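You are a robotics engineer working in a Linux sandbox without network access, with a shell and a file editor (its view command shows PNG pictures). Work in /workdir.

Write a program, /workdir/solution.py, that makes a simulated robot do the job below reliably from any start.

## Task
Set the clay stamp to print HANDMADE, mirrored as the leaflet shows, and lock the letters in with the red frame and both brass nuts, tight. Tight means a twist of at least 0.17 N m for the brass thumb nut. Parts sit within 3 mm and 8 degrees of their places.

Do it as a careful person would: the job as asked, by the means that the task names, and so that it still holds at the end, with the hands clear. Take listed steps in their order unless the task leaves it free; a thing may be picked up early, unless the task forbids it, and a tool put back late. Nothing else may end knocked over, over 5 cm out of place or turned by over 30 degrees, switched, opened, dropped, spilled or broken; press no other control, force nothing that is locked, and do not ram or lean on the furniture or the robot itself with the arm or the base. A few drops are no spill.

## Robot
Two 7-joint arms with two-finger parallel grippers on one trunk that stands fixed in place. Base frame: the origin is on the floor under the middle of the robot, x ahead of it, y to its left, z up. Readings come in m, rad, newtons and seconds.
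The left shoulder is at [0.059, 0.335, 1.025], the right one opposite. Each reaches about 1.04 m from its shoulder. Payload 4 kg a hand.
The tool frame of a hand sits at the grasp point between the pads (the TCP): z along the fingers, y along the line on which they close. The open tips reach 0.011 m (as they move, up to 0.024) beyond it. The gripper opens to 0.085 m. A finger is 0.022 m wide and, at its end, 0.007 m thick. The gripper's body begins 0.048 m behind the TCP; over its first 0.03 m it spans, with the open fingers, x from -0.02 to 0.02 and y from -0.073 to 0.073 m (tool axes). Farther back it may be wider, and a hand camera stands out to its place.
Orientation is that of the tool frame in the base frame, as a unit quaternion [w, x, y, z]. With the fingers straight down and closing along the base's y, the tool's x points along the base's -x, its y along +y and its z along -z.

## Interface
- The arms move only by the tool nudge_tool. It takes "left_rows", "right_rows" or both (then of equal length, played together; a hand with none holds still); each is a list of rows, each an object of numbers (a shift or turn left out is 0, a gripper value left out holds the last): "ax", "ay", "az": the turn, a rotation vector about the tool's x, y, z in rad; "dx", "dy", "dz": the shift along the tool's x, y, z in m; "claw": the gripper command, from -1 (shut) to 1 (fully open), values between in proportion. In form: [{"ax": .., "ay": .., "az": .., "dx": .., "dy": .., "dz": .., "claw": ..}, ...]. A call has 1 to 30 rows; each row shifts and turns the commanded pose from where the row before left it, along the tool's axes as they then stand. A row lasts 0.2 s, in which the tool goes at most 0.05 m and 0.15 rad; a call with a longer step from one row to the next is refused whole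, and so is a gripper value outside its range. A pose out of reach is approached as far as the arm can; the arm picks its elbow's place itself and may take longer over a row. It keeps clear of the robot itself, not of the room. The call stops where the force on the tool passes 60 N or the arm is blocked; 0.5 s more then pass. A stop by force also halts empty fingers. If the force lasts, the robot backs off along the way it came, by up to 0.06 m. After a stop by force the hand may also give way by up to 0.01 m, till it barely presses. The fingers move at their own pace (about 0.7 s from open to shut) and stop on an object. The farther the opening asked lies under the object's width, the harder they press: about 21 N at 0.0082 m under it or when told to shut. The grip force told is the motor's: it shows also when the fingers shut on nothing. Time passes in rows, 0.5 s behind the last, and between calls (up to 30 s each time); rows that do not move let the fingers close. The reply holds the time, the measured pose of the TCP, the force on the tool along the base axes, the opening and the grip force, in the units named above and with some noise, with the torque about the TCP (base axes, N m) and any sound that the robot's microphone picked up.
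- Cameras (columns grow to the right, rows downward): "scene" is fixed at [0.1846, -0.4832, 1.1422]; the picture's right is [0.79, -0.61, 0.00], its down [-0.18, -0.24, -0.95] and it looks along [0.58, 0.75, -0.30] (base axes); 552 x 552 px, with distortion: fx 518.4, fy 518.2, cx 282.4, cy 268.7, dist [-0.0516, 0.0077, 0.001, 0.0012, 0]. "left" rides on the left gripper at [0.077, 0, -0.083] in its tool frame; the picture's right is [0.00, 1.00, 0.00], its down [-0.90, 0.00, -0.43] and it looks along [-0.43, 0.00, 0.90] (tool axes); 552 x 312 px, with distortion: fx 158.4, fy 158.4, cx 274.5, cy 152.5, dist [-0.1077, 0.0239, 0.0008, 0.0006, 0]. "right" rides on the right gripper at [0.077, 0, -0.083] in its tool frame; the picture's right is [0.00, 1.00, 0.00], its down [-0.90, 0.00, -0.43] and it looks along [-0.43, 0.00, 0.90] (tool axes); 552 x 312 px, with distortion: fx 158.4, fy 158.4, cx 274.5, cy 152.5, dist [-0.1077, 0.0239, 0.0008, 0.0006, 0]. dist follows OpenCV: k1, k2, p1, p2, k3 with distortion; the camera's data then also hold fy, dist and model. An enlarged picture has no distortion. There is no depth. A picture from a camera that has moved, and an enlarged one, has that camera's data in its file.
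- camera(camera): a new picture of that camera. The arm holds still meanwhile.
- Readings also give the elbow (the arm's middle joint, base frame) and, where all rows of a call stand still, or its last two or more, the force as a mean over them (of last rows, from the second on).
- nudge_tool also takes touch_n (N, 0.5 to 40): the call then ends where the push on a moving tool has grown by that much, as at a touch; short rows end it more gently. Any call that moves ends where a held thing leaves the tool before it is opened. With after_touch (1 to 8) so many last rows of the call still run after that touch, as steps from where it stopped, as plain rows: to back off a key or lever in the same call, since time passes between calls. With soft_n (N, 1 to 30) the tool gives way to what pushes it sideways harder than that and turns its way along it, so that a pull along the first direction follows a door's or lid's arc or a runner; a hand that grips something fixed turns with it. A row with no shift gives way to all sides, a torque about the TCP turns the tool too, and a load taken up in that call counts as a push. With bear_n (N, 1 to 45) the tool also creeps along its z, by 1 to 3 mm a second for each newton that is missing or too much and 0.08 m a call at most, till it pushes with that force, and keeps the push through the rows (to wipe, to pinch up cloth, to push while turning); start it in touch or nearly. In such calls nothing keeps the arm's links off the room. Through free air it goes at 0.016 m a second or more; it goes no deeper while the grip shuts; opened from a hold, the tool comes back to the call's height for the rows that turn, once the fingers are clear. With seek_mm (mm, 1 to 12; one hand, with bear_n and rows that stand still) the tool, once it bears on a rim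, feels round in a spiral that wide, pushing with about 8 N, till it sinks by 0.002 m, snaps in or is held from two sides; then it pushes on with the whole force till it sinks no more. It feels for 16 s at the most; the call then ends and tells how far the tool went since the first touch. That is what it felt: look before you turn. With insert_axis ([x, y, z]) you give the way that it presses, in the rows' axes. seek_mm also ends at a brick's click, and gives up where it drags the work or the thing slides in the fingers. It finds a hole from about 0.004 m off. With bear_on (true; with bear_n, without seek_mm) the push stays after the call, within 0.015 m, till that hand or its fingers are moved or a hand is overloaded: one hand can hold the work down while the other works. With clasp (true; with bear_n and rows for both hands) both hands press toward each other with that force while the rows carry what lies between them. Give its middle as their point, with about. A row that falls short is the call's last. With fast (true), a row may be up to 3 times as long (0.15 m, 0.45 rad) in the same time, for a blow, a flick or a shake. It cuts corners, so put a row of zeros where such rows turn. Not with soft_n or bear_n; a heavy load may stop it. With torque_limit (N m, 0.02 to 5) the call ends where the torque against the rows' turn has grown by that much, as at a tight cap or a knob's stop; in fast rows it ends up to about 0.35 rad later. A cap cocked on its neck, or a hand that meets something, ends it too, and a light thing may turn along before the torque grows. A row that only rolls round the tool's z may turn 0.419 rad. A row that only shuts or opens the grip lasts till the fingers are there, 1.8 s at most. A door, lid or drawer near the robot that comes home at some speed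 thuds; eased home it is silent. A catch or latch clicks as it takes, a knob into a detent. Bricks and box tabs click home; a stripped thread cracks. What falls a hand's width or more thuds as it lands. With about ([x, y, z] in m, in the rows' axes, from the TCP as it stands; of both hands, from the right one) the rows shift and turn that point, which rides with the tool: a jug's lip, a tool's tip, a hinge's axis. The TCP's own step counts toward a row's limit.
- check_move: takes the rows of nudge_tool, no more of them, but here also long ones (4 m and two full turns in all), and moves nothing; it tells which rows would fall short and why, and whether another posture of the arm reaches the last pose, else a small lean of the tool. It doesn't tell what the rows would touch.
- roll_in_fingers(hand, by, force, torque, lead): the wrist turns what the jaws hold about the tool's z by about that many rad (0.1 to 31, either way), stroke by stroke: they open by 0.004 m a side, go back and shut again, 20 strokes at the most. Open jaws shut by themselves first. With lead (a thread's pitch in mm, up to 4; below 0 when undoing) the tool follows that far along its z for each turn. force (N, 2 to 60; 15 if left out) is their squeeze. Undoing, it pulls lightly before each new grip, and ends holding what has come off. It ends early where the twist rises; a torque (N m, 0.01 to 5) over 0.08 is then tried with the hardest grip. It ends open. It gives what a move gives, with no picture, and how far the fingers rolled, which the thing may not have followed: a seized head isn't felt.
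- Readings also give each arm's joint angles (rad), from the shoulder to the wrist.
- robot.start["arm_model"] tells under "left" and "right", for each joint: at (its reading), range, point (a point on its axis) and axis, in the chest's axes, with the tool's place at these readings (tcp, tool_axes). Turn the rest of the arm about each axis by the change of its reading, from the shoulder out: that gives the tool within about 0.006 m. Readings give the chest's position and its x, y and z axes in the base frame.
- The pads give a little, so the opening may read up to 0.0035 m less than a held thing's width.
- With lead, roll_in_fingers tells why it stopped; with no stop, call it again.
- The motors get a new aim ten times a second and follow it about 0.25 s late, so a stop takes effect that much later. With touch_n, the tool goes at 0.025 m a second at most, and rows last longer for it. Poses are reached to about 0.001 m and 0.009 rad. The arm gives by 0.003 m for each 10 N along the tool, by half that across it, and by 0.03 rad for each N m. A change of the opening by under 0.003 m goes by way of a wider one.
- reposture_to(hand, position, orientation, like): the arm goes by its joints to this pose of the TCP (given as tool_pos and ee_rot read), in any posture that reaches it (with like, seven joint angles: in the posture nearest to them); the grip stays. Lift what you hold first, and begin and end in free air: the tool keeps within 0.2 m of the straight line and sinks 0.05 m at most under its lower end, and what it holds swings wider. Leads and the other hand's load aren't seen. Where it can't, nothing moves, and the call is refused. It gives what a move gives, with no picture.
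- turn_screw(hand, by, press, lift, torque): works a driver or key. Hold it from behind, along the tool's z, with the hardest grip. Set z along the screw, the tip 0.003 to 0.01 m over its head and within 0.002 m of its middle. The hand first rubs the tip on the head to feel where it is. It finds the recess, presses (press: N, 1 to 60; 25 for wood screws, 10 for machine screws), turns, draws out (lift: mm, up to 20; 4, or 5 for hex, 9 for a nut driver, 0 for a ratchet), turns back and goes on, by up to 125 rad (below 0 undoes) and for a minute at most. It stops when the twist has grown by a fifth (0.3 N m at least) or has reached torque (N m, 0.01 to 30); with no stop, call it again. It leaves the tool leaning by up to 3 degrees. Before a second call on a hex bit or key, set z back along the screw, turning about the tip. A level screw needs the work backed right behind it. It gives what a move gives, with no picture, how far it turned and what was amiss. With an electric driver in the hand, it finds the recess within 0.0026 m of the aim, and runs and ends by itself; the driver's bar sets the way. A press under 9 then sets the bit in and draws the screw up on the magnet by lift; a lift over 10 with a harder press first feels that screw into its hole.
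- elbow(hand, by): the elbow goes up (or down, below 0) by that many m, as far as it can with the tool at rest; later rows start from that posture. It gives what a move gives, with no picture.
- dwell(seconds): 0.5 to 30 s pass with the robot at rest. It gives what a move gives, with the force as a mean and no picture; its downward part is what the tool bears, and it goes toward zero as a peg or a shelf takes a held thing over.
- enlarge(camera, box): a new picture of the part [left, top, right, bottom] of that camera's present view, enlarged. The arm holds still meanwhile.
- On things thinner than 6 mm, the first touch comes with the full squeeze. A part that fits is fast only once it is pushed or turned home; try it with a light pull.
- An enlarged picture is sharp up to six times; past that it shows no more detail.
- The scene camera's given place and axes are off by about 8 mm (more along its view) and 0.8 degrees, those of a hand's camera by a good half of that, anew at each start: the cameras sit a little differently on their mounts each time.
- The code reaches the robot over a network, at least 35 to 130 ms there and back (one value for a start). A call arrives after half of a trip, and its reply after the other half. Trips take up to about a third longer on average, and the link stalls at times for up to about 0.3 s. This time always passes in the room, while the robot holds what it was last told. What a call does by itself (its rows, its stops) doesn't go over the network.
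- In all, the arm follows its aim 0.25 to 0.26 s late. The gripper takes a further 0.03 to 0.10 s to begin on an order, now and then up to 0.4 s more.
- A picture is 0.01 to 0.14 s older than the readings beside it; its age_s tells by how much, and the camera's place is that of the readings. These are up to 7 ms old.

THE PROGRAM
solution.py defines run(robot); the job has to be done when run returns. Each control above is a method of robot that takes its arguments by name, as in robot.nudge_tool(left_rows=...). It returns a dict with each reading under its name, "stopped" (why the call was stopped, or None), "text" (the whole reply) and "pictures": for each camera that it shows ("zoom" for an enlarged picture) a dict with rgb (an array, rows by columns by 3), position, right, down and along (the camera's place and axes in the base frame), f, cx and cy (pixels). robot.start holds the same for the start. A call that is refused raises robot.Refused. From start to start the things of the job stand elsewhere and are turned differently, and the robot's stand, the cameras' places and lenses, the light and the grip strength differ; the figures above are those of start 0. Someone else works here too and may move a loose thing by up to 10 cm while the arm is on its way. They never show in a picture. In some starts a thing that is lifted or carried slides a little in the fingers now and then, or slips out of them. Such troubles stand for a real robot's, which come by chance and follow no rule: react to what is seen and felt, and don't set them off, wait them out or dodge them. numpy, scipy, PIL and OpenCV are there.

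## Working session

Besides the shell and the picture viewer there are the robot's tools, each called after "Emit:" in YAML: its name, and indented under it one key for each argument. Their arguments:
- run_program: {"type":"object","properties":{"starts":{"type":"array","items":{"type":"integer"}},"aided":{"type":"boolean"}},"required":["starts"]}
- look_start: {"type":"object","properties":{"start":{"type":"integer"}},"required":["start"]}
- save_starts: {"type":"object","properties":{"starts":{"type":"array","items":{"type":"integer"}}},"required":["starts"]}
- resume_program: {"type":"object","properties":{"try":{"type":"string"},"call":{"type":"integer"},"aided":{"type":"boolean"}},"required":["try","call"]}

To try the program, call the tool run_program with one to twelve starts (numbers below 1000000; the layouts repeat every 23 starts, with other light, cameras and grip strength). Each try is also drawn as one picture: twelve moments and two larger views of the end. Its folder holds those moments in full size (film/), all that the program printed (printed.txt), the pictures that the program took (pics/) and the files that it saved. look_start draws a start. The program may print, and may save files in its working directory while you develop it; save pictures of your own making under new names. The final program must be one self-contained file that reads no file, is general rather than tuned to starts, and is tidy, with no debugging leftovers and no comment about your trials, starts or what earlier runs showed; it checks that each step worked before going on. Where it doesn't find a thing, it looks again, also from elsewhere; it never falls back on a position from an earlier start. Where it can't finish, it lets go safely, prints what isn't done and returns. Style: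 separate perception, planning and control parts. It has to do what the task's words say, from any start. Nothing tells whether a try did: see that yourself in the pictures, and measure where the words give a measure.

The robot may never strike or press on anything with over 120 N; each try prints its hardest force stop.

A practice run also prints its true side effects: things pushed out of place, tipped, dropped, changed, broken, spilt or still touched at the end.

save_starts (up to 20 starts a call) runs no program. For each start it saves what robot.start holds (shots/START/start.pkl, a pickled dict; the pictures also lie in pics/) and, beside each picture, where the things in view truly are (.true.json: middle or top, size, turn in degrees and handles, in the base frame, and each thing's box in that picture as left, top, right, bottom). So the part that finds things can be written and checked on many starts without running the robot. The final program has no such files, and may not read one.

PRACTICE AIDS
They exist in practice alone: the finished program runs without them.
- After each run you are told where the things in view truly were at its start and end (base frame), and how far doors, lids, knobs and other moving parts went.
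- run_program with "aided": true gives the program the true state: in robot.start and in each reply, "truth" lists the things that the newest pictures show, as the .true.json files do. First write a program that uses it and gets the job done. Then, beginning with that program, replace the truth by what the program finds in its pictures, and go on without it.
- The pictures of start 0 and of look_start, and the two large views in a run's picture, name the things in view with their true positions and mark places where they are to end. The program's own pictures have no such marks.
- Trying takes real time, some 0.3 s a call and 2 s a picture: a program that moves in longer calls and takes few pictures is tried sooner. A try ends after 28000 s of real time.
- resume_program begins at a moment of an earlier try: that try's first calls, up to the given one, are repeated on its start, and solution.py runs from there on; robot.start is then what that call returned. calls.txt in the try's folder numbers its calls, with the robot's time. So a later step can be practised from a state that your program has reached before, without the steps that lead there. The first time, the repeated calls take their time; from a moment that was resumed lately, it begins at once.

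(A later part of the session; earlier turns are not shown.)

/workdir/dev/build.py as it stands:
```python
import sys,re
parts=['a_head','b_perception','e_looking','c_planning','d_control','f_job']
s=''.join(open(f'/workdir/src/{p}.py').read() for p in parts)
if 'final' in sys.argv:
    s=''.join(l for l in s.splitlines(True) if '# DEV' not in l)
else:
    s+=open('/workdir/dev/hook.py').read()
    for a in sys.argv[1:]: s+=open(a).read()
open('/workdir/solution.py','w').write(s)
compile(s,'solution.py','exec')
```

Emit:
run_program:
  starts: [32,33,34,35,36,37,38,39,40,41,42,43]
  aided: false

```text
start 32: the program ran to its end; ended at 1026 s after 632 calls; force stops 0; side effects: none; picture: runs/032_start32/film.png
truly, at the start (base frame, m): type holder middle [0.751, 0.113, 0.755], turned -82.0 degrees; letter h block middle [0.57, 0.107, 0.76], turned -85.0 degrees; letter a block middle [0.568, 0.157, 0.76], turned -92.0 degrees; letter n block middle [0.626, 0.209, 0.76], turned -86.0 degrees; letter d block middle [0.574, 0.007, 0.76], turned 96.0 degrees; letter m block middle [0.632, 0.059, 0.76], turned -90.0 degrees; letter a block middle [0.634, 0.009, 0.76], turned -83.0 degrees; letter d block middle [0.628, 0.159, 0.76], turned 89.0 degrees; letter e block middle [0.572, 0.057, 0.76], turned -91.0 degrees; clamp frame middle [0.854, 0.105, 0.756], turned -82.0 degrees; brass thumb nut middle [0.65, 0.291, 0.746], turned -103.0 degrees; brass thumb nut middle [0.72, -0.122, 0.746], turned -68.0 degrees; letter t block middle [0.567, 0.207, 0.76], turned -93.0 degrees; letter k block middle [0.63, 0.109, 0.76], turned -84.0 degrees; type tray middle [0.6, 0.108, 0.745], turned -88.0 degrees; brush carton middle [0.64, -0.218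, 0.749], turned -2.0 degrees
truly, at the end (base frame, m): type holder middle [0.751, 0.113, 0.755], turned -82.0 degrees; letter h block middle [0.76, 0.047, 0.763], turned -82.0 degrees; letter a block middle [0.747, 0.141, 0.763], turned -82.0 degrees; letter n block middle [0.755, 0.085, 0.763], turned -82.0 degrees; letter d block middle [0.752, 0.104, 0.763], turned -82.0 degrees; letter m block middle [0.749, 0.122, 0.763], turned -81.0 degrees; letter a block middle [0.757, 0.066, 0.763], turned -82.0 degrees; letter d block middle [0.743, 0.16, 0.763], turned -81.0 degrees; letter e block middle [0.741, 0.179, 0.763], turned -82.0 degrees; clamp frame middle [0.75, 0.113, 0.756], turned -81.0 degrees; brass thumb nut middle [0.767, 0.002, 0.764], turned -150.0 degrees; brass thumb nut middle [0.734, 0.224, 0.764], turned -67.0 degrees; letter k block middle [0.63, 0.109, 0.76], turned -84.0 degrees; type tray middle [0.6, 0.108, 0.745], turned -88.0 degrees; letter t block middle [0.567, 0.207, 0.76], turned -93.0 degrees; frame rest middle [0.854, 0.105, 0.747], turned -82.0 degrees
truly, parts that move: brown mailer left inner wall turns from 90 (shut) to 0 (open) degrees: 0 at the start, 0 to 0 on the way, 0 at the end; brown mailer left wall top turns from 90 (shut) to 0 (open) degrees: 0 at the start, 0 to 0 on the way, 0 at the end
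The stamp is set and locked. elbow 0.4987

start 33: the program ran to its end; ended at 1008 s after 636 calls; force stops 0; side effects: none; picture: runs/032_start33/film.png
truly, at the start (base frame, m): type holder middle [0.738, 0.138, 0.755], turned -84.0 degrees; letter h block middle [0.571, 0.107, 0.76], turned -84.0 degrees; letter a block middle [0.568, 0.157, 0.76], turned -91.0 degrees; letter n block middle [0.626, 0.21, 0.76], turned -85.0 degrees; letter d block middle [0.575, 0.007, 0.76], turned 97.0 degrees; letter m block middle [0.633, 0.06, 0.76], turned -89.0 degrees; letter a block middle [0.635, 0.01, 0.76], turned -82.0 degrees; letter d block middle [0.628, 0.16, 0.76], turned 90.0 degrees; letter e block middle [0.573, 0.057, 0.76], turned -90.0 degrees; clamp frame middle [0.856, 0.139, 0.756], turned -104.0 degrees; brass thumb nut middle [0.754, 0.309, 0.746], turned -108.0 degrees; brass thumb nut middle [0.7, -0.105, 0.746], turned -117.0 degrees; letter t block middle [0.566, 0.207, 0.76], turned -92.0 degrees; letter k block middle [0.63, 0.11, 0.76], turned -83.0 degrees; type tray middle [0.601, 0.108, 0.745], turned -87.0 degrees; brush carton middle [0.64, -0.218, 0.749], turned -2.0 degrees
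truly, at the end (base frame, m): type holder middle [0.736, 0.137, 0.755], turned -84.0 degrees; letter h block middle [0.744, 0.071, 0.763], turned -83.0 degrees; letter a block middle [0.733, 0.165, 0.763], turned -84.0 degrees; letter n block middle [0.74, 0.109, 0.763], turned -84.0 degrees; letter d block middle [0.737, 0.128, 0.763], turned -83.0 degrees; letter m block middle [0.735, 0.146, 0.763], turned -83.0 degrees; letter a block middle [0.742, 0.089, 0.763], turned -84.0 degrees; letter d block middle [0.731, 0.183, 0.763], turned -84.0 degrees; letter e block middle [0.729, 0.203, 0.763], turned -83.0 degrees; clamp frame middle [0.737, 0.137, 0.756], turned -83.0 degrees; brass thumb nut middle [0.724, 0.248, 0.764], turned -133.0 degrees; brass thumb nut middle [0.749, 0.025, 0.764], turned -127.0 degrees; letter k block middle [0.63, 0.11, 0.76], turned -83.0 degrees; type tray middle [0.601, 0.108, 0.745], turned -87.0 degrees; letter t block middle [0.566, 0.207, 0.76], turned -92.0 degrees; frame rest middle [0.856, 0.139, 0.747], turned -104.0 degrees
truly, parts that move: brown mailer left inner wall turns from 90 (shut) to 0 (open) degrees: 0 at the start, 0 to 0 on the way, 0 at the end
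The stamp is set and locked. elbow 0.4902

start 34: the program ran to its end; ended at 1041 s after 680 calls; force stops 0; side effects: none; picture: runs/032_start34/film.png
truly, at the start (base frame, m): type holder middle [0.747, 0.116, 0.755], turned -96.0 degrees; letter h block middle [0.575, 0.018, 0.76], turned -92.0 degrees; letter a block middle [0.58, 0.067, 0.76], turned -99.0 degrees; letter n block middle [0.644, 0.112, 0.76], turned -93.0 degrees; letter d block middle [0.567, -0.082, 0.76], turned 89.0 degrees; letter m block middle [0.631, -0.037, 0.76], turned -97.0 degrees; letter a block middle [0.627, -0.087, 0.76], turned -90.0 degrees; letter d block middle [0.639, 0.063, 0.76], turned 82.0 degrees; letter e block middle [0.571, -0.032, 0.76], turned -98.0 degrees; clamp frame middle [0.857, 0.082, 0.756], turned -89.0 degrees; brass thumb nut middle [0.734, 0.307, 0.746], turned -111.0 degrees; brass thumb nut middle [0.739, -0.108, 0.746], turned -73.0 degrees; letter t block middle [0.584, 0.117, 0.76], turned -100.0 degrees; brush carton middle [0.64, -0.218, 0.749], turned -2.0 degrees; brown mailer left front ear middle [0.566, -0.377, 0.741], turned to -0.0 degrees (shut 90.0, open 0.0); brown mailer left inner wall middle [0.647, -0.314, 0.741], turned to 0.0 degrees (shut 90.0, open 0.0)
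truly, at the end (base frame, m): type holder middle [0.744, 0.117, 0.755], turned -96.0 degrees; letter h block middle [0.737, 0.052, 0.763], turned -96.0 degrees; letter a block middle [0.747, 0.145, 0.763], turned -96.0 degrees; letter n block middle [0.741, 0.089, 0.763], turned -96.0 degrees; letter d block middle [0.743, 0.108, 0.763], turned -96.0 degrees; letter m block middle [0.745, 0.127, 0.763], turned -96.0 degrees; letter a block middle [0.739, 0.07, 0.763], turned -96.0 degrees; letter d block middle [0.749, 0.165, 0.763], turned -96.0 degrees; letter e block middle [0.751, 0.183, 0.763], turned -96.0 degrees; clamp frame middle [0.744, 0.118, 0.756], turned -96.0 degrees; brass thumb nut middle [0.756, 0.229, 0.764], turned -137.0 degrees; brass thumb nut middle [0.732, 0.006, 0.764], turned -91.0 degrees; letter k block middle [0.635, 0.013, 0.76], turned -91.0 degrees; letter t block middle [0.584, 0.117, 0.76], turned -100.0 degrees; type tray middle [0.605, 0.015, 0.745], turned -95.0 degrees; frame rest middle [0.857, 0.082, 0.747], turned -89.0 degrees
truly, parts that move: brown mailer left front ear turns from 90 (shut) to 0 (open) degrees: -0 at the start, -0 to -0 on the way, -0 at the end; brown mailer left inner wall turns from 90 (shut) to 0 (open) degrees: 0 at the start, 0 to 0 on the way, 0 at the end
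The stamp is set and locked. elbow 0.4556

start 35: the program ran to its end; ended at 974 s after 620 calls; force stops 0; side effects: none; picture: runs/032_start35/film.png
truly, at the start (base frame, m): type holder middle [0.734, 0.117, 0.755], turned -87.0 degrees; letter h block middle [0.564, 0.133, 0.76], turned -91.0 degrees; letter a block middle [0.567, 0.183, 0.76], turned -98.0 degrees; letter n block middle [0.631, 0.229, 0.76], turned -92.0 degrees; letter d block middle [0.557, 0.034, 0.76], turned 90.0 degrees; letter m block middle [0.62, 0.079, 0.76], turned -96.0 degrees; letter a block middle [0.617, 0.029, 0.76], turned -89.0 degrees; letter d block middle [0.627, 0.179, 0.76], turned 83.0 degrees; letter e block middle [0.56, 0.083, 0.76], turned -97.0 degrees; clamp frame middle [0.824, 0.111, 0.756], turned -96.0 degrees; brass thumb nut middle [0.745, 0.317, 0.746], turned -93.0 degrees; brass thumb nut middle [0.815, -0.052, 0.746], turned -84.0 degrees; letter t block middle [0.571, 0.233, 0.76], turned -99.0 degrees; letter k block middle [0.624, 0.129, 0.76], turned -90.0 degrees; type tray middle [0.594, 0.131, 0.745], turned -94.0 degrees; brush carton middle [0.64, -0.218, 0.749], turned -2.0 degrees
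truly, at the end (base frame, m): type holder middle [0.734, 0.118, 0.755], turned -88.0 degrees; letter h block middle [0.737, 0.051, 0.763], turned -88.0 degrees; letter a block middle [0.732, 0.146, 0.763], turned -88.0 degrees; letter n block middle [0.735, 0.089, 0.763], turned -87.0 degrees; letter d block middle [0.734, 0.108, 0.763], turned -88.0 degrees; letter m block middle [0.734, 0.127, 0.763], turned -87.0 degrees; letter a block middle [0.736, 0.07, 0.763], turned -88.0 degrees; letter d block middle [0.732, 0.165, 0.763], turned -87.0 degrees; letter e block middle [0.731, 0.184, 0.763], turned -87.0 degrees; clamp frame middle [0.734, 0.118, 0.756], turned -87.0 degrees; brass thumb nut middle [0.729, 0.229, 0.764], turned -122.0 degrees; brass thumb nut middle [0.738, 0.006, 0.764], turned -105.0 degrees; letter k block middle [0.624, 0.129, 0.76], turned -90.0 degrees; type tray middle [0.594, 0.131, 0.745], turned -94.0 degrees; frame rest middle [0.824, 0.111, 0.747], turned -96.0 degrees; letter t block middle [0.571, 0.233, 0.76], turned -99.0 degrees
The stamp is set and locked. elbow 0.4804

start 36: the program ran to its end; ended at 1044 s after 669 calls; force stops 0; side effects: none; picture: runs/032_start36/film.png
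truly, at the start (base frame, m): type holder middle [0.759, 0.132, 0.755], turned -92.0 degrees; letter h block middle [0.571, 0.118, 0.76], turned -94.0 degrees; letter a block middle [0.577, 0.167, 0.76], turned -101.0 degrees; letter n block middle [0.642, 0.21, 0.76], turned -95.0 degrees; letter d block middle [0.559, 0.018, 0.76], turned 87.0 degrees; letter m block middle [0.625, 0.061, 0.76], turned -99.0 degrees; letter a block middle [0.619, 0.011, 0.76], turned -92.0 degrees; letter d block middle [0.636, 0.16, 0.76], turned 80.0 degrees; letter e block middle [0.565, 0.068, 0.76], turned -100.0 degrees; clamp frame middle [0.837, 0.054, 0.756], turned -91.0 degrees; brass thumb nut middle [0.635, 0.301, 0.746], turned -121.0 degrees; brass thumb nut middle [0.724, -0.048, 0.746], turned -96.0 degrees; brush carton middle [0.64, -0.218, 0.749], turned -2.0 degrees; brown mailer left inner wall middle [0.647, -0.314, 0.741], turned to 0.0 degrees (shut 90.0, open 0.0); letter t block middle [0.582, 0.217, 0.76], turned -102.0 degrees; brown mailer left front ear middle [0.566, -0.377, 0.741], turned to -0.0 degrees (shut 90.0, open 0.0)
truly, at the end (base frame, m): type holder middle [0.759, 0.134, 0.755], turned -93.0 degrees; letter h block middle [0.756, 0.068, 0.763], turned -93.0 degrees; letter a block middle [0.76, 0.162, 0.763], turned -93.0 degrees; letter n block middle [0.757, 0.105, 0.763], turned -93.0 degrees; letter d block middle [0.758, 0.124, 0.763], turned -93.0 degrees; letter m block middle [0.759, 0.143, 0.763], turned -93.0 degrees; letter a block middle [0.757, 0.086, 0.763], turned -93.0 degrees; letter d block middle [0.761, 0.181, 0.763], turned -93.0 degrees; letter e block middle [0.762, 0.2, 0.763], turned -93.0 degrees;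 clamp frame middle [0.759, 0.134, 0.756], turned -93.0 degrees; brass thumb nut middle [0.765, 0.245, 0.764], turned -139.0 degrees; brass thumb nut middle [0.753, 0.022, 0.764], turned -117.0 degrees; letter k block middle [0.63, 0.111, 0.76], turned -93.0 degrees; type tray middle [0.601, 0.114, 0.745], turned -97.0 degrees; frame rest middle [0.837, 0.054, 0.747], turned -91.0 degrees; letter t block middle [0.582, 0.217, 0.76], turned -102.0 degrees
truly, parts that move: brown mailer left inner wall turns from 90 (shut) to 0 (open) degrees: 0 at the start, 0 to 0 on the way, 0 at the end; brown mailer left front ear turns from 90 (shut) to 0 (open) degrees: -0 at the start, -0 to -0 on the way, -0 at the end
The stamp is set and locked. elbow 0.5097

start 37: the program ran to its end; ended at 971 s after 620 calls; force stops 0; side effects: none; picture: runs/032_start37/film.png
truly, at the start (base frame, m): type holder middle [0.74, 0.082, 0.755], turned -93.0 degrees; letter h block middle [0.563, 0.148, 0.76], turned -84.0 degrees; letter a block middle [0.561, 0.198, 0.76], turned -91.0 degrees; letter n block middle [0.619, 0.25, 0.76], turned -85.0 degrees; letter d block middle [0.568, 0.048, 0.76], turned 97.0 degrees; letter m block middle [0.625, 0.1, 0.76], turned -89.0 degrees; letter a block middle [0.628, 0.051, 0.76], turned -82.0 degrees; letter d block middle [0.621, 0.2, 0.76], turned 90.0 degrees; letter e block middle [0.566, 0.098, 0.76], turned -90.0 degrees; clamp frame middle [0.85, 0.139, 0.756], turned -109.0 degrees; brass thumb nut middle [0.757, 0.294, 0.746], turned -94.0 degrees; brass thumb nut middle [0.665, -0.096, 0.746], turned -124.0 degrees; brush carton middle [0.64, -0.218, 0.749], turned -2.0 degrees; letter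 t block middle [0.559, 0.248, 0.76], turned -92.0 degrees; brown mailer left inner wall middle [0.647, -0.314, 0.741], turned to 0.0 degrees (shut 90.0, open 0.0); brown mailer left wall top middle [0.647, -0.342, 0.741], turned to 0.0 degrees (shut 90.0, open 0.0)
truly, at the end (base frame, m): type holder middle [0.741, 0.081, 0.755], turned -94.0 degrees; letter h block middle [0.735, 0.015, 0.763], turned -94.0 degrees; letter a block middle [0.743, 0.109, 0.763], turned -94.0 degrees; letter n block middle [0.738, 0.053, 0.763], turned -94.0 degrees; letter d block middle [0.74, 0.072, 0.763], turned -94.0 degrees; letter m block middle [0.741, 0.09, 0.763], turned -94.0 degrees; letter a block middle [0.737, 0.034, 0.763], turned -94.0 degrees; letter d block middle [0.744, 0.128, 0.763], turned -94.0 degrees; letter e block middle [0.746, 0.148, 0.763], turned -94.0 degrees; clamp frame middle [0.74, 0.082, 0.756], turned -95.0 degrees; brass thumb nut middle [0.749, 0.193, 0.764], turned -125.0 degrees; brass thumb nut middle [0.732, -0.03, 0.764], turned -139.0 degrees; letter k block middle [0.623, 0.15, 0.76], turned -83.0 degrees; type tray middle [0.593, 0.149, 0.745], turned -87.0 degrees; brush carton middle [0.64, -0.218, 0.749], turned -2.0 degrees; frame rest middle [0.85, 0.139, 0.747], turned -109.0 degrees
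truly, parts that move: brown mailer left inner wall turns from 90 (shut) to 0 (open) degrees: 0 at the start, 0 to 0 on the way, 0 at the end; brown mailer left wall top turns from 90 (shut) to 0 (open) degrees: 0 at the start, 0 to 0 on the way, 0 at the end
The stamp is set and locked. elbow 0.4938

start 38: the program ran to its end; ended at 948 s after 606 calls; force stops 0; side effects: none; picture: runs/032_start38/film.png
truly, at the start (base frame, m): type holder middle [0.751, 0.127, 0.755], turned -89.0 degrees; letter h block middle [0.573, 0.105, 0.76], turned -85.0 degrees; letter a block middle [0.571, 0.155, 0.76], turned -92.0 degrees; letter n block middle [0.629, 0.207, 0.76], turned -86.0 degrees; letter d block middle [0.577, 0.005, 0.76], turned 96.0 degrees; letter m block middle [0.635, 0.057, 0.76], turned -90.0 degrees; letter a block middle [0.637, 0.007, 0.76], turned -83.0 degrees; letter d block middle [0.631, 0.157, 0.76], turned 89.0 degrees; letter e block middle [0.575, 0.055, 0.76], turned -91.0 degrees; clamp frame middle [0.837, 0.142, 0.756], turned -97.0 degrees; brass thumb nut middle [0.609, 0.286, 0.746], turned -95.0 degrees; brass thumb nut middle [0.666, -0.076, 0.746], turned -124.0 degrees; letter t block middle [0.569, 0.205, 0.76], turned -93.0 degrees; letter k block middle [0.633, 0.107, 0.76], turned -84.0 degrees; type tray middle [0.603, 0.106, 0.745], turned -88.0 degrees; brush carton middle [0.64, -0.218, 0.749], turned -2.0 degrees
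truly, at the end (base frame, m): type holder middle [0.75, 0.127, 0.755], turned -90.0 degrees; letter h block middle [0.75, 0.061, 0.763], turned -90.0 degrees; letter a block middle [0.75, 0.156, 0.763], turned -90.0 degrees; letter n block middle [0.75, 0.099, 0.763], turned -90.0 degrees; letter d block middle [0.75, 0.118, 0.763], turned -90.0 degrees; letter m block middle [0.75, 0.137, 0.763], turned -90.0 degrees; letter a block middle [0.75, 0.08, 0.763], turned -89.0 degrees; letter d block middle [0.75, 0.175, 0.763], turned -90.0 degrees; letter e block middle [0.75, 0.194, 0.763], turned -90.0 degrees; clamp frame middle [0.75, 0.127, 0.756], turned -90.0 degrees; brass thumb nut middle [0.75, 0.239, 0.764], turned -113.0 degrees; brass thumb nut middle [0.75, 0.015, 0.764], turned -138.0 degrees; letter k block middle [0.633, 0.107, 0.76], turned -84.0 degrees; type tray middle [0.603, 0.106, 0.745], turned -88.0 degrees; letter t block middle [0.569, 0.205, 0.76], turned -93.0 degrees; frame rest middle [0.837, 0.142, 0.747], turned -97.0 degrees
The stamp is set and locked. elbow 0.4718

start 39: the program ran to its end; ended at 998 s after 619 calls; force stops 0; side effects: none; picture: runs/032_start39/film.png
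truly, at the start (base frame, m): type holder middle [0.742, 0.125, 0.755], turned -92.0 degrees; letter h block middle [0.582, 0.081, 0.76], turned -93.0 degrees; letter a block middle [0.587, 0.13, 0.76], turned -100.0 degrees; letter n block middle [0.651, 0.174, 0.76], turned -94.0 degrees; letter d block middle [0.571, -0.019, 0.76], turned 88.0 degrees; letter m block middle [0.636, 0.025, 0.76], turned -98.0 degrees; letter a block middle [0.631, -0.025, 0.76], turned -91.0 degrees; letter d block middle [0.646, 0.124, 0.76], turned 81.0 degrees; letter e block middle [0.577, 0.031, 0.76], turned -99.0 degrees; clamp frame middle [0.832, 0.191, 0.756], turned -96.0 degrees; brass thumb nut middle [0.758, 0.304, 0.746], turned -97.0 degrees; brass thumb nut middle [0.694, -0.121, 0.746], turned -104.0 degrees; letter t block middle [0.592, 0.18, 0.76], turned -101.0 degrees; brush carton middle [0.64, -0.218, 0.749], turned -2.0 degrees; type tray middle [0.611, 0.078, 0.745], turned -96.0 degrees; letter k block middle [0.641, 0.075, 0.76], turned -92.0 degrees
truly, at the end (base frame, m): type holder middle [0.74, 0.125, 0.755], turned -92.0 degrees; letter h block middle [0.738, 0.058, 0.763], turned -92.0 degrees; letter a block middle [0.741, 0.153, 0.763], turned -92.0 degrees; letter n block middle [0.739, 0.096, 0.763], turned -92.0 degrees; letter d block middle [0.739, 0.116, 0.763], turned -92.0 degrees; letter m block middle [0.74, 0.135, 0.763], turned -92.0 degrees; letter a block middle [0.738, 0.077, 0.763], turned -92.0 degrees; letter d block middle [0.741, 0.173, 0.763], turned -92.0 degrees; letter e block middle [0.742, 0.191, 0.763], turned -92.0 degrees; clamp frame middle [0.74, 0.125, 0.756], turned -92.0 degrees; brass thumb nut middle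 [0.743, 0.237, 0.764], turned -126.0 degrees; brass thumb nut middle [0.736, 0.013, 0.764], turned -119.0 degrees; letter k block middle [0.641, 0.075, 0.76], turned -92.0 degrees; type tray middle [0.611, 0.078, 0.745], turned -96.0 degrees; letter t block middle [0.592, 0.18, 0.76], turned -101.0 degrees; frame rest middle [0.832, 0.191, 0.747], turned -96.0 degrees
truly, parts that move: brown mailer left inner wall turns from 90 (shut) to 0 (open) degrees: 0 at the start, 0 to 0 on the way, 0 at the end
The stamp is set and locked. elbow 0.4843

start 40: the program ran to its end; ended at 1098 s after 727 calls; force stops 0; side effects: none; picture: runs/032_start40/film.png
truly, at the start (base frame, m): type holder middle [0.734, 0.106, 0.755], turned -94.0 degrees; letter h block middle [0.568, 0.096, 0.76], turned -83.0 degrees; letter a block middle [0.564, 0.146, 0.76], turned -90.0 degrees; letter n block middle [0.62, 0.2, 0.76], turned -84.0 degrees; letter d block middle [0.575, -0.004, 0.76], turned 98.0 degrees; letter m block middle [0.631, 0.05, 0.76], turned -88.0 degrees; letter a block middle [0.635, 0.001, 0.76], turned -81.0 degrees; letter d block middle [0.624, 0.15, 0.76], turned 91.0 degrees; letter e block middle [0.571, 0.046, 0.76], turned -89.0 degrees; clamp frame middle [0.834, 0.052, 0.756], turned -83.0 degrees; brass thumb nut middle [0.649, 0.295, 0.746], turned -62.0 degrees; brass thumb nut middle [0.722, -0.13, 0.746], turned -84.0 degrees; letter t block middle [0.56, 0.196, 0.76], turned -91.0 degrees; letter k block middle [0.627, 0.1, 0.76], turned -82.0 degrees; type tray middle [0.597, 0.098, 0.745], turned -86.0 degrees; brush carton middle [0.64, -0.218, 0.749], turned -2.0 degrees
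truly, at the end (base frame, m): type holder middle [0.729, 0.107, 0.755], turned -93.0 degrees; letter h block middle [0.726, 0.041, 0.763], turned -93.0 degrees; letter a block middle [0.731, 0.136, 0.763], turned -93.0 degrees; letter n block middle [0.728, 0.079, 0.763], turned -93.0 degrees; letter d block middle [0.729, 0.097, 0.763], turned -93.0 degrees; letter m block middle [0.73, 0.117, 0.763], turned -93.0 degrees; letter a block middle [0.727, 0.059, 0.763], turned -93.0 degrees; letter d block middle [0.732, 0.155, 0.763], turned -93.0 degrees; letter e block middle [0.733, 0.174, 0.763], turned -93.0 degrees; clamp frame middle [0.729, 0.108, 0.756], turned -93.0 degrees; brass thumb nut middle [0.723, -0.005, 0.764], turned -108.0 degrees; brass thumb nut middle [0.736, 0.219, 0.764], turned -79.0 degrees; letter k block middle [0.627, 0.1, 0.76], turned -82.0 degrees; type tray middle [0.597, 0.098, 0.745], turned -86.0 degrees; letter t block middle [0.56, 0.196, 0.76], turned -91.0 degrees; frame rest middle [0.834, 0.052, 0.747], turned -84.0 degrees
truly, parts that move: brown mailer left inner wall turns from 90 (shut) to 0 (open) degrees: 0 at the start, 0 to 0 on the way, 0 at the end
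The stamp is set and locked. elbow 0.4944

start 41: the program ran to its end; ended at 948 s after 612 calls; force stops 0; side effects: none; picture: runs/032_start41/film.png
truly, at the start (base frame, m): type holder middle [0.745, 0.093, 0.755], turned -92.0 degrees; letter h block middle [0.58, 0.126, 0.76], turned -93.0 degrees; letter a block middle [0.585, 0.176, 0.76], turned -100.0 degrees; letter n block middle [0.65, 0.22, 0.76], turned -94.0 degrees; letter d block middle [0.57, 0.027, 0.76], turned 88.0 degrees; letter m block middle [0.635, 0.07, 0.76], turned -98.0 degrees; letter a block middle [0.629, 0.021, 0.76], turned -91.0 degrees; letter d block middle [0.645, 0.17, 0.76], turned 81.0 degrees; letter e block middle [0.575, 0.076, 0.76], turned -99.0 degrees; clamp frame middle [0.845, 0.111, 0.756], turned -93.0 degrees; brass thumb nut middle [0.754, 0.314, 0.746], turned -94.0 degrees; brass thumb nut middle [0.644, -0.069, 0.746], turned -79.0 degrees; letter t block middle [0.59, 0.226, 0.76], turned -101.0 degrees; letter k block middle [0.64, 0.12, 0.76], turned -92.0 degrees; type tray middle [0.61, 0.123, 0.745], turned -96.0 degrees; brush carton middle [0.64, -0.218, 0.749], turned -2.0 degrees
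truly, at the end (base frame, m): type holder middle [0.744, 0.093, 0.755], turned -92.0 degrees; letter h block middle [0.741, 0.027, 0.763], turned -92.0 degrees; letter a block middle [0.745, 0.122, 0.763], turned -91.0 degrees; letter n block middle [0.742, 0.064, 0.763], turned -92.0 degrees; letter d block middle [0.744, 0.083, 0.763], turned -92.0 degrees; letter m block middle [0.744, 0.103, 0.763], turned -92.0 degrees; letter a block middle [0.742, 0.046, 0.763], turned -92.0 degrees; letter d block middle [0.746, 0.141, 0.763], turned -92.0 degrees; letter e block middle [0.746, 0.159, 0.763], turned -92.0 degrees; clamp frame middle [0.744, 0.093, 0.756], turned -92.0 degrees; brass thumb nut middle [0.748, 0.205, 0.764], turned -126.0 degrees; brass thumb nut middle [0.74, -0.019, 0.764], turned -96.0 degrees; letter k block middle [0.64, 0.12, 0.76], turned -92.0 degrees; type tray middle [0.61, 0.123, 0.745], turned -96.0 degrees; letter t block middle [0.59, 0.226, 0.76], turned -101.0 degrees; frame rest middle [0.845, 0.111, 0.747], turned -93.0 degrees
The stamp is set and locked. elbow 0.5168

start 42: the program ran to its end; ended at 1273 s after 835 calls; force stops 0; side effects: none; picture: runs/032_start42/film.png
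truly, at the start (base frame, m): type holder middle [0.725, 0.122, 0.755], turned -92.0 degrees; letter h block middle [0.566, 0.126, 0.76], turned -88.0 degrees; letter a block middle [0.567, 0.176, 0.76], turned -95.0 degrees; letter n block middle [0.628, 0.225, 0.76], turned -89.0 degrees; letter d block middle [0.563, 0.026, 0.76], turned 93.0 degrees; letter m block middle [0.624, 0.075, 0.76], turned -93.0 degrees; letter a block middle [0.623, 0.025, 0.76], turned -86.0 degrees; letter d block middle [0.627, 0.175, 0.76], turned 86.0 degrees; letter e block middle [0.564, 0.076, 0.76], turned -94.0 degrees; clamp frame middle [0.863, 0.112, 0.756], turned -58.0 degrees; brass thumb nut middle [0.746, 0.314, 0.746], turned -79.0 degrees; brass thumb nut middle [0.774, -0.089, 0.746], turned -94.0 degrees; letter t block middle [0.568, 0.226, 0.76], turned -96.0 degrees; type tray middle [0.596, 0.125, 0.745], turned -91.0 degrees; brush carton middle [0.64, -0.218, 0.749], turned -2.0 degrees; letter k block middle [0.626, 0.125, 0.76], turned -87.0 degrees
truly, at the end (base frame, m): type holder middle [0.724, 0.124, 0.755], turned -92.0 degrees; letter h block middle [0.722, 0.058, 0.763], turned -92.0 degrees; letter a block middle [0.726, 0.152, 0.763], turned -92.0 degrees; letter n block middle [0.723, 0.095, 0.763], turned -92.0 degrees; letter d block middle [0.724, 0.115, 0.763], turned -92.0 degrees; letter m block middle [0.725, 0.133, 0.763], turned -92.0 degrees; letter a block middle [0.723, 0.076, 0.763], turned -92.0 degrees; letter d block middle [0.726, 0.172, 0.763], turned -92.0 degrees; letter e block middle [0.727, 0.191, 0.763], turned -92.0 degrees; clamp frame middle [0.725, 0.123, 0.756], turned -92.0 degrees; brass thumb nut middle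 [0.728, 0.236, 0.764], turned -110.0 degrees; brass thumb nut middle [0.721, 0.012, 0.764], turned -115.0 degrees; letter k block middle [0.626, 0.125, 0.76], turned -87.0 degrees; type tray middle [0.596, 0.125, 0.745], turned -91.0 degrees; letter t block middle [0.568, 0.226, 0.76], turned -96.0 degrees; frame rest middle [0.863, 0.112, 0.747], turned -58.0 degrees
truly, parts that move: brown mailer left inner wall turns from 90 (shut) to 0 (open) degrees: 0 at the start, 0 to 0 on the way, 0 at the end; brown mailer left wall top turns from 90 (shut) to 0 (open) degrees: 0 at the start, 0 to 0 on the way, 0 at the end; brown mailer left back ear turns from 90 (shut) to 0 (open) degrees: 0 at the start, 0 to 0 on the way, 0 at the end
The stamp is set and locked. elbow 0.4775

start 43: the program ran to its end; ended at 1075 s after 692 calls; force stops 0; side effects: none; picture: runs/032_start43/film.png
truly, at the start (base frame, m): type holder middle [0.726, 0.082, 0.755], turned -91.0 degrees; letter h block middle [0.562, 0.096, 0.76], turned -86.0 degrees; letter a block middle [0.561, 0.146, 0.76], turned -93.0 degrees; letter n block middle [0.62, 0.197, 0.76], turned -87.0 degrees; letter d block middle [0.564, -0.004, 0.76], turned 95.0 degrees; letter m block middle [0.623, 0.047, 0.76], turned -91.0 degrees; letter a block middle [0.624, -0.003, 0.76], turned -84.0 degrees; letter d block middle [0.621, 0.147, 0.76], turned 88.0 degrees; letter e block middle [0.563, 0.046, 0.76], turned -92.0 degrees; clamp frame middle [0.852, 0.08, 0.756], turned -82.0 degrees; brass thumb nut middle [0.68, 0.286, 0.746], turned -66.0 degrees; brass thumb nut middle [0.701, -0.095, 0.746], turned -58.0 degrees; brush carton middle [0.64, -0.218, 0.749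], turned -2.0 degrees; letter k block middle [0.622, 0.097, 0.76], turned -85.0 degrees; type tray middle [0.592, 0.097, 0.745], turned -89.0 degrees; letter t block middle [0.56, 0.196, 0.76], turned -94.0 degrees
truly, at the end (base frame, m): type holder middle [0.725, 0.082, 0.755], turned -91.0 degrees; letter h block middle [0.724, 0.015, 0.763], turned -91.0 degrees; letter a block middle [0.726, 0.111, 0.763], turned -91.0 degrees; letter n block middle [0.724, 0.054, 0.763], turned -91.0 degrees; letter d block middle [0.725, 0.072, 0.763], turned -91.0 degrees; letter m block middle [0.726, 0.092, 0.763], turned -91.0 degrees; letter a block middle [0.724, 0.034, 0.763], turned -91.0 degrees; letter d block middle [0.726, 0.13, 0.763], turned -91.0 degrees; letter e block middle [0.727, 0.149, 0.763], turned -91.0 degrees; clamp frame middle [0.725, 0.082, 0.756], turned -91.0 degrees; brass thumb nut middle [0.722, -0.03, 0.764], turned -106.0 degrees; brass thumb nut middle [0.728, 0.194, 0.764], turned -58.0 degrees; letter k block middle [0.622, 0.097, 0.76], turned -85.0 degrees; type tray middle [0.592, 0.097, 0.745], turned -89.0 degrees; letter t block middle [0.56, 0.196, 0.76], turned -94.0 degrees; frame rest middle [0.852, 0.08, 0.747], turned -82.0 degrees
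truly, parts that move: brown mailer left inner wall turns from 90 (shut) to 0 (open) degrees: 0 at the start, 0 to 0 on the way, 0 at the end
right nut: the fingers did not close on the part | The stamp is set and locked. elbow 0.5131
```

View /workdir/runs/032_start42/film.png

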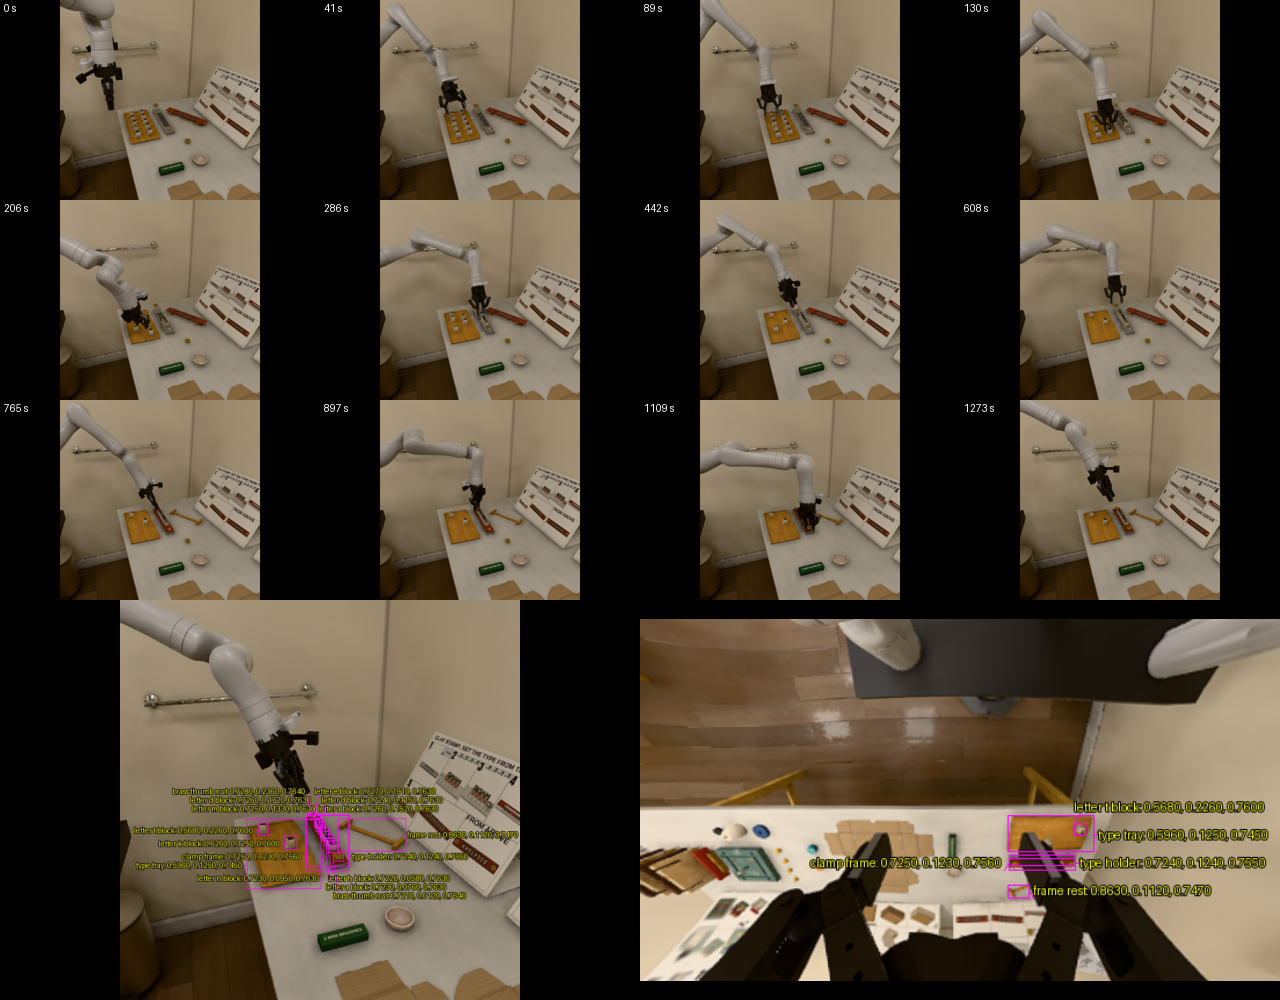

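```bash
cd /workdir; for s in 32 33 34 35 36 37 38 39 40 41 42 43; do echo == $s; grep -E "twists|rail|tip_up|fallen" runs/032_start$s/log.txt | cut -c1-200; grep -E "nut on stud" runs/032_start$s/log.txt | tr '\n' ' '; echo; done; cat runs/032_start42/printed.txt | tail -5
```

```text
== 32
  rail [-82.3   0.   18. ] [0.55736229 0.06594095 0.75090102]
  twists [0.04 0.1  0.01 0.1  0.14 0.08 0.07 0.2  0.18 0.25 0.27 0.31] 33.9
  twists [ 0.13  0.09 -0.    0.1   0.17  0.26  0.32  0.28] 33.6
  nut on stud [0.7 0.1 5.5] 0.83   nut on stud [ 0.7  0.1 -1.1] 0.85   nut on stud [-0.1 -0.2  5. ] 0.82   nut on stud [ 0.  -0.1 -0.2] 0.84 
== 33
  rail [-103.6    0.    15. ] [0.55759246 0.06541746 0.75079566]
  twists NOT [0.06 0.04 0.02 0.04 0.02 0.02 0.02 0.02 0.03 0.01 0.   0.05] 20.6
  twists [0.1  0.11 0.2  0.21 0.18 0.27] 20.1
  twists [ 0.07  0.09 -0.02  0.06 -0.06 -0.06  0.19  0.2   0.14  0.23  0.16  0.08  0.15  0.08  0.1   0.04 -0.04  0.04  0.14  0.23  0.16] 20.7
  nut on stud [-0.4  0.1  5.5] 0.83   nut on stud [-0.3  0.1 -0.8] 0.82   nut on stud [-0.8 -0.2  5.5] 0.81   nut on stud [-0.8 -0.2 -0.1] 0.79 
== 34
  rail [-89.6  -0.   19.5] [ 0.5576204  -0.02002966  0.75063846]
  twists [0.02 0.03 0.06 0.1  0.11 0.08 0.06 0.06 0.09 0.11 0.18 0.15 0.17 0.24 0.19 0.22 0.17 0.17 0.12 0.1  0.07 0.06 0.09 0.12 0.26 0.24 0.22 0.14] 25.0
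  twists [ 0.04  0.08  0.05  0.16 -0.    0.18  0.15  0.14  0.15  0.1   0.07  0.    0.17  0.2   0.22  0.22  0.2   0.18  0.11  0.07  0.11 -0.    0.    0.07  0.15  0.22  0.14  0.2 ] 24.4
  nut on stud [-0.4 -0.7  6.5] 0.85   nut on stud [-0.3 -0.7  0.3] 0.86   nut on stud [-0.7 -0.9  5.4] 0.84   nut on stud [-0.6 -0.9 -0.4] 0.86 
== 35
  rail [-95.7  -0.   12. ] [0.546757   0.09508922 0.75111202]
  twists [0.08 0.14 0.22 0.14 0.14 0.12 0.02 0.17 0.24 0.28] 35.0
  twists [0.07 0.18 0.18 0.18 0.21 0.2  0.16 0.14 0.11 0.1  0.2  0.29] 34.8
  nut on stud [ 0.4 -0.5  5.9] 0.83   nut on stud [ 0.4 -0.4 -0.4] 0.83   nut on stud [-0.8 -0.7  5.7] 0.83   nut on stud [-0.8 -0.7 -0.1] 0.85 
== 36
  rail [-90.6  -0.   18. ] [0.55153577 0.07965766 0.75082964]
  twists [-0.02 -0.01  0.02  0.06  0.06  0.03  0.06  0.04  0.06  0.13  0.08  0.1   0.09  0.04  0.08  0.08  0.08  0.05  0.03  0.09  0.12  0.16  0.13  0.21  0.27  0.39] 38.3
  twists [0.1  0.14 0.16 0.3  0.2  0.38] 37.6
  nut on stud [ 0.4 -0.6  5.2] 0.82   nut on stud [ 0.5 -0.4 -0.1] 0.83   nut on stud [-0.7 -0.6  5.6] 0.83   nut on stud [-0.8 -0.6 -0.1] 0.86 
== 37
  rail [-108.9    0.    15. ] [0.54971806 0.10751329 0.75110273]
  twists [0.02 0.05 0.04 0.05 0.08 0.11 0.08 0.15 0.17 0.22 0.26 0.18 0.2  0.19 0.15 0.1  0.07 0.09 0.05 0.13 0.21 0.36] 24.0
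  twists [0.07 0.08 0.06 0.06 0.05 0.05 0.18 0.14 0.17 0.22 0.3 ] 24.0
  nut on stud [-0.  -0.7  6.1] 0.82   nut on stud [-0.1 -0.7 -0.3] 0.84   nut on stud [ 0.2 -1.   6.1] 0.83   nut on stud [ 0.2 -1.   0. ] 0.83 
== 38
  rail [-96.7  -0.   12. ] [0.55906139 0.0647399  0.75039217]
  twists [0.01 0.06 0.06 0.06 0.08 0.07 0.03 0.08 0.1  0.05 0.1  0.12 0.15 0.21 0.2  0.26 0.31] 29.5
  twists [0.1  0.11 0.14 0.1  0.1  0.08 0.04 0.12 0.18 0.18 0.2  0.1  0.3 ] 28.9
  nut on stud [0.2 0.6 5.5] 0.83   nut on stud [ 0.2  0.7 -0.6] 0.86   nut on stud [0.3 0.4 5.2] 0.85   nut on stud [ 0.3  0.5 -1.1] 0.86 
== 39
  rail [-96.   0.   9.] [0.56141588 0.03302381 0.75075726]
  twists [0.07 0.14 0.07 0.08 0.03 0.06 0.12 0.14 0.17 0.23 0.25 0.29] 32.8
  twists [0.12 0.14 0.15 0.18 0.22 0.33] 32.7
  nut on stud [-0.5  0.2  5.4] 0.79   nut on stud [-0.5  0.2 -0.4] 0.83   nut on stud [-0.2 -0.1  6.1] 0.81   nut on stud [-0.1 -0.1 -0.7] 0.84 
== 40
  rail [-83.6  -0.   18. ] [0.55472872 0.05472699 0.75052993]
  twists NOT [ 0.04  0.05  0.02  0.02 -0.   -0.01  0.03  0.05  0.02 -0.03 -0.01  0.07] 20.1
  twists NOT [ 0.01 -0.01  0.03  0.    0.03  0.   -0.02 -0.    0.03 -0.   -0.   -0.03] 19.6
  twists [-0.    0.    0.04  0.01  0.01  0.04 -0.01  0.05  0.08  0.08  0.16  0.18  0.21  0.18  0.23  0.28] 19.7
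  twists NOT [ 0.01  0.04  0.03  0.04 -0.02 -0.02 -0.01  0.02  0.01 -0.01 -0.03 -0.02] 19.6
  twists NOT [ 0.03  0.02  0.    0.    0.04 -0.01  0.07  0.01  0.01 -0.01  0.01  0.03] 20.4
  twists [0.07 0.11 0.09 0.06 0.01 0.08 0.08 0.06 0.1  0.16 0.15 0.3  0.22 0.15 0.16 0.13 0.14 0.12 0.06 0.02 0.08 0.13 0.23 0.17 0.17 0.14] 19.5
  nut on stud [ 0.6 -0.8  5.9] 0.81   nut on stud [ 0.7 -0.7 -0.4] 0.85   nut on stud [ 0.7 -0.9  5.5] 0.85   nut on stud [ 0.7 -0.9 -0.5] 0.83 
== 41
  rail [-93.   0.  15.] [0.56108549 0.08822918 0.75081347]
  twists [0.09 0.11 0.13 0.12 0.1  0.1  0.05 0.09 0.18 0.22 0.24 0.24 0.24 0.21 0.17 0.1  0.1  0.14 0.12 0.08 0.2  0.26 0.3 ] 27.1
  twists [ 0.09  0.11  0.15  0.16  0.21  0.16  0.25  0.12  0.19  0.16  0.2   0.13  0.03  0.07 -0.    0.15  0.28] 27.1
  nut on stud [0.3 0.3 5.7] 0.85   nut on stud [0.3 0.3 0.4] 0.85   nut on stud [-0.4  0.1  5.6] 0.83   nut on stud [-0.3  0.1 -0.5] 0.85 
== 42
  fallen [0.70544249 0.29359888 0.75498014] [0.73436922 0.25865316 0.74531638] 91 0.48 85
  fallen [ 0.769015   -0.2019608   0.75498014] [ 0.75595062 -0.2285252   0.74395585] 55 0.44 123
  fallen [0.72458822 0.02486755 0.75498014] [0.73529782 0.00191967 0.76376344] 123 0.48 150
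  fallen [0.72485864 0.21391231 0.75498014] [0.71219561 0.19969999 0.75184491] 7 0.56 186
  fallen [0.70896548 0.26518496 0.75498014] [0.74146588 0.26224476 0.75635698] 91 0.42 100
  fallen [0.71096699 0.29908665 0.75498014] [0.72194564 0.31464672 0.78416305] 127 0.24 57
  fallen [ 0.76785782 -0.20027659  0.75498014] [ 0.79069003 -0.2100628   0.76330904] 105 0.44 111
  fallen [0.71176342 0.02811184 0.75498014] [ 0.71332324 -0.0011981   0.74591512] 62 0.48 146
  fallen [0.73483493 0.02790467 0.75498014] [0.73540553 0.00217521 0.76405335] 124 0.5 154
  rail [-58.1  -0.   31.5] [0.54989412 0.07640941 0.75098014]
  twists NOT [-0.    0.05 -0.01  0.03  0.02  0.01  0.04  0.06  0.02  0.01 -0.01  0.03] 44.5
  twists [0.11 0.1  0.17 0.14 0.2  0.3  0.18 0.34] 44.9
  twists NOT [ 0.05 -0.   -0.03  0.03  0.02  0.02  0.   -0.    0.04  0.05  0.01  0.02] 44.9
  twists [0.07 0.13 0.15 0.24 0.3  0.29] 44.9
  nut on stud [-0.5  0.8  5.9] 0.84   nut on stud [-0.5  0.8  0. ] 0.86   nut on stud [0.1 0.6 5.2] 0.85   nut on stud [ 0.1  0.6 -0.4] 0.86 
== 43
  rail [-81.7  -0.   19.5] [0.54733988 0.05577661 0.75062361]
  twists [0.06 0.07 0.11 0.15 0.06 0.17 0.21 0.27 0.32] 42.6
  twists [0.09 0.13 0.09 0.13 0.11 0.13 0.2  0.17 0.34 0.26 0.23 0.27] 42.8
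  nut on stud [0.2 0.2 5.5] 0.8   nut on stud [ 0.1  0.3 -0.1] 0.81   nut on stud [-0.5 -0.1  6.2] 0.78   nut on stud [-0.4 -0.  -0.3] 0.83 
The stamp is set and locked. elbow 0.4775
```

```bash
cd /workdir && cat dev/endtest.py dev/res.py dev/sh.py; grep -n -m1 -B40 "fallen" runs/032_start42/log.txt | cut -c1-180; tail -3 runs/032_start33/calls.txt | cut -c1-200
```

```text
def _main(robot):
    _run(robot)
    job=_JOB[0]; hand=job.hand; scene=job.scene
    if len(scene.nuts_on)<2: return
    def yaw(seat):
        job.lookout.go_over(place_of(seat),0.18); job.camera.snap(place_of(seat),0.04)
        t=_SHOTS[-1]['truth']; t=t if isinstance(t,list) else t.get('things')
        return min((x for x in t if 'nut' in x['name']),key=lambda t:flat_distance(t['centre'],place_of(seat)))['yaw']
    for side in (-1,1):
        job.lookout.find_stud(side); seat=scene.nut_seat(side); strokes=job.planner.strokes(seat)
        strokes=strokes._replace(start=(strokes.start+strokes.end)/2); out=[yaw(seat)]
        for goal in (0.17,0.22):
            tip=job.planner.nut_tip(seat,strokes.start,strokes.lean)
            travel(hand,at_height(tip,job.safe_height),job.safe_height,opening=.036); hand.move(tip,step=5*MM,touch_n=4); hand.shut()
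            tw=[]
            while len(tw)<14 and max(tw+[0])<goal:
                hand.swing(place_of(seat),-1.5*DEG,0,1*DEG); tw.append(hand.twist(place_of(seat)))
            fz=hand.value('ft_force')[2]
            hand.open(.036); hand.rise_to(job.safe_height); out+=[round(float(max(tw)),2),round(float(fz),1),yaw(seat)]
        print('  ENDTEST',side,out)
    hand.rise_to(0.95)
"""usage: res.py run state_name 'code'  -> builds solution.py resuming from the state; prints call number"""
import sys,pickle,base64,subprocess,re
run,name,code=sys.argv[1:4]
S=pickle.load(open(f'/workdir/runs/{run}/states.pkl','rb'))
st=[s for s in S if s[0].startswith(name)][-1 if name=='end' else 0]
calls=[l.split() for l in open(f'/workdir/runs/{run}/calls.txt')]
n=[int(c[0]) for c in calls if float(c[1])<=st[1]+0.01][-1]
while n<len(calls) and calls[n][3]=='enlarge': n+=1
tail=f'''
def _main(robot):
    import base64
    global STOP_AT_TROUBLE
    if 'left' not in robot.start.get('pictures',{{}}): robot.start.setdefault('pictures',{{}})['left']=robot.camera(camera='left')['pictures']['left']
    job=Job(robot); scene=job.scene; hand=job.hand; lookout=job.lookout; planner=job.planner; camera=job.camera
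    d,camera.mounts,camera.mount_error,camera.white=_pk.loads(base64.b64decode({base64.b64encode(st[2])!r}))
    scene.__dict__.update(d); scene.blocks=[Block(*b) for b in scene.blocks]
'''+''.join('    '+l+'\n' for l in (open(code).read() if code.endswith('.py') else code).split('\n'))
open('/workdir/dev/_tail.py','w').write(tail)
subprocess.run(['python3','/workdir/dev/build.py','/workdir/dev/_tail.py'],check=True)
print('call',n,'of',len(calls),st[:2])
from off import *
V=load2('runs/'+sys.argv[1]); I=[int(a) for a in sys.argv[3:]] or range(len(V))
c=int(sys.argv[2])
mont([V[i].s['rgb'][...,::-1] for i in I],'pics/m1.png',c,min(1.5,2.8/c))
74-  slide [-0.45  0.01 -0.  ] 0.0 0.95 0.0203
75-  felt -1.5
76-   [35 letter_sits 258.1]
77-  holder [-0.3 -0.1] 0.95 147
78-  sits [-0.27  0.17] 0.3 0.97
79-letter 4 (D): done at 258 s
80-   [36 inspect_block 261.9]
81-   [37 measure_held 272.5]
82-  slide [0.3  0.03 0.  ] 0.0 0.94 0.0199
83-   [38 look_at_pocket 277.1]
84-  pocket [ 0.2 -0.1] 0.92 1.0 40 0.0
85-  touch 0.3
86-   [39 measure_held 283.9]
87-  slide [-0.04 -0.    0.  ] -0.0 0.92 0.0199
88-  felt -1.5
89-   [40 letter_sits 295.5]
90-  holder [-0.4  0.5] 0.85 147
91-  sits [0.6  0.27] 0.1 1.0
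92-letter 5 (M): done at 296 s
93-   tuck [0.3584 0.4775 1.2812] [0.3522 0.3623 1.326 ] 301.0 None
94-   [41 inspect_block 302.2]
95-   [42 measure_held 310.2]
96-  slide [-0.04  0.59 -0.  ] 0.0 0.86 0.0198
97-   [43 look_at_pocket 315.0]
98-  pocket [ 0.5 -0.2] 0.87 1.0 40 0.0
99-  touch 0.4
100-   [44 measure_held 321.6]
101-  slide [-0.06  0.58 -0.  ] 0.0 0.86 0.0198
102-  press {}  None 0.7597 [ 0.4 -0.7  0.8]
103-  felt -1.3
104-   [45 letter_sits 331.0]
105-  holder [-0.2  0.1] 0.89 138
106-  sits [-0.14 -0.18] 0.2 0.89
107-letter 6 (A): done at 331 s
108-   [46 wide_view 338.6]
109-   tuck [0.155  0.1123 1.3727] [0.1958 0.183  1.3968] 341.3 None
110-   [47 wide_view 343.3]
111-   [48 views_round 349.3]
112-   [49 views_round 353.1]
113-   [50 views_round 356.9]
114:  fallen [0.70544249 0.29359888 0.75498014] [0.73436922 0.25865316 0.74531638] 91 0.48 85
634 1004.2 s enlarge
635 1005.2 s nudge_tool
636 1007.8 s nudge_tool
```

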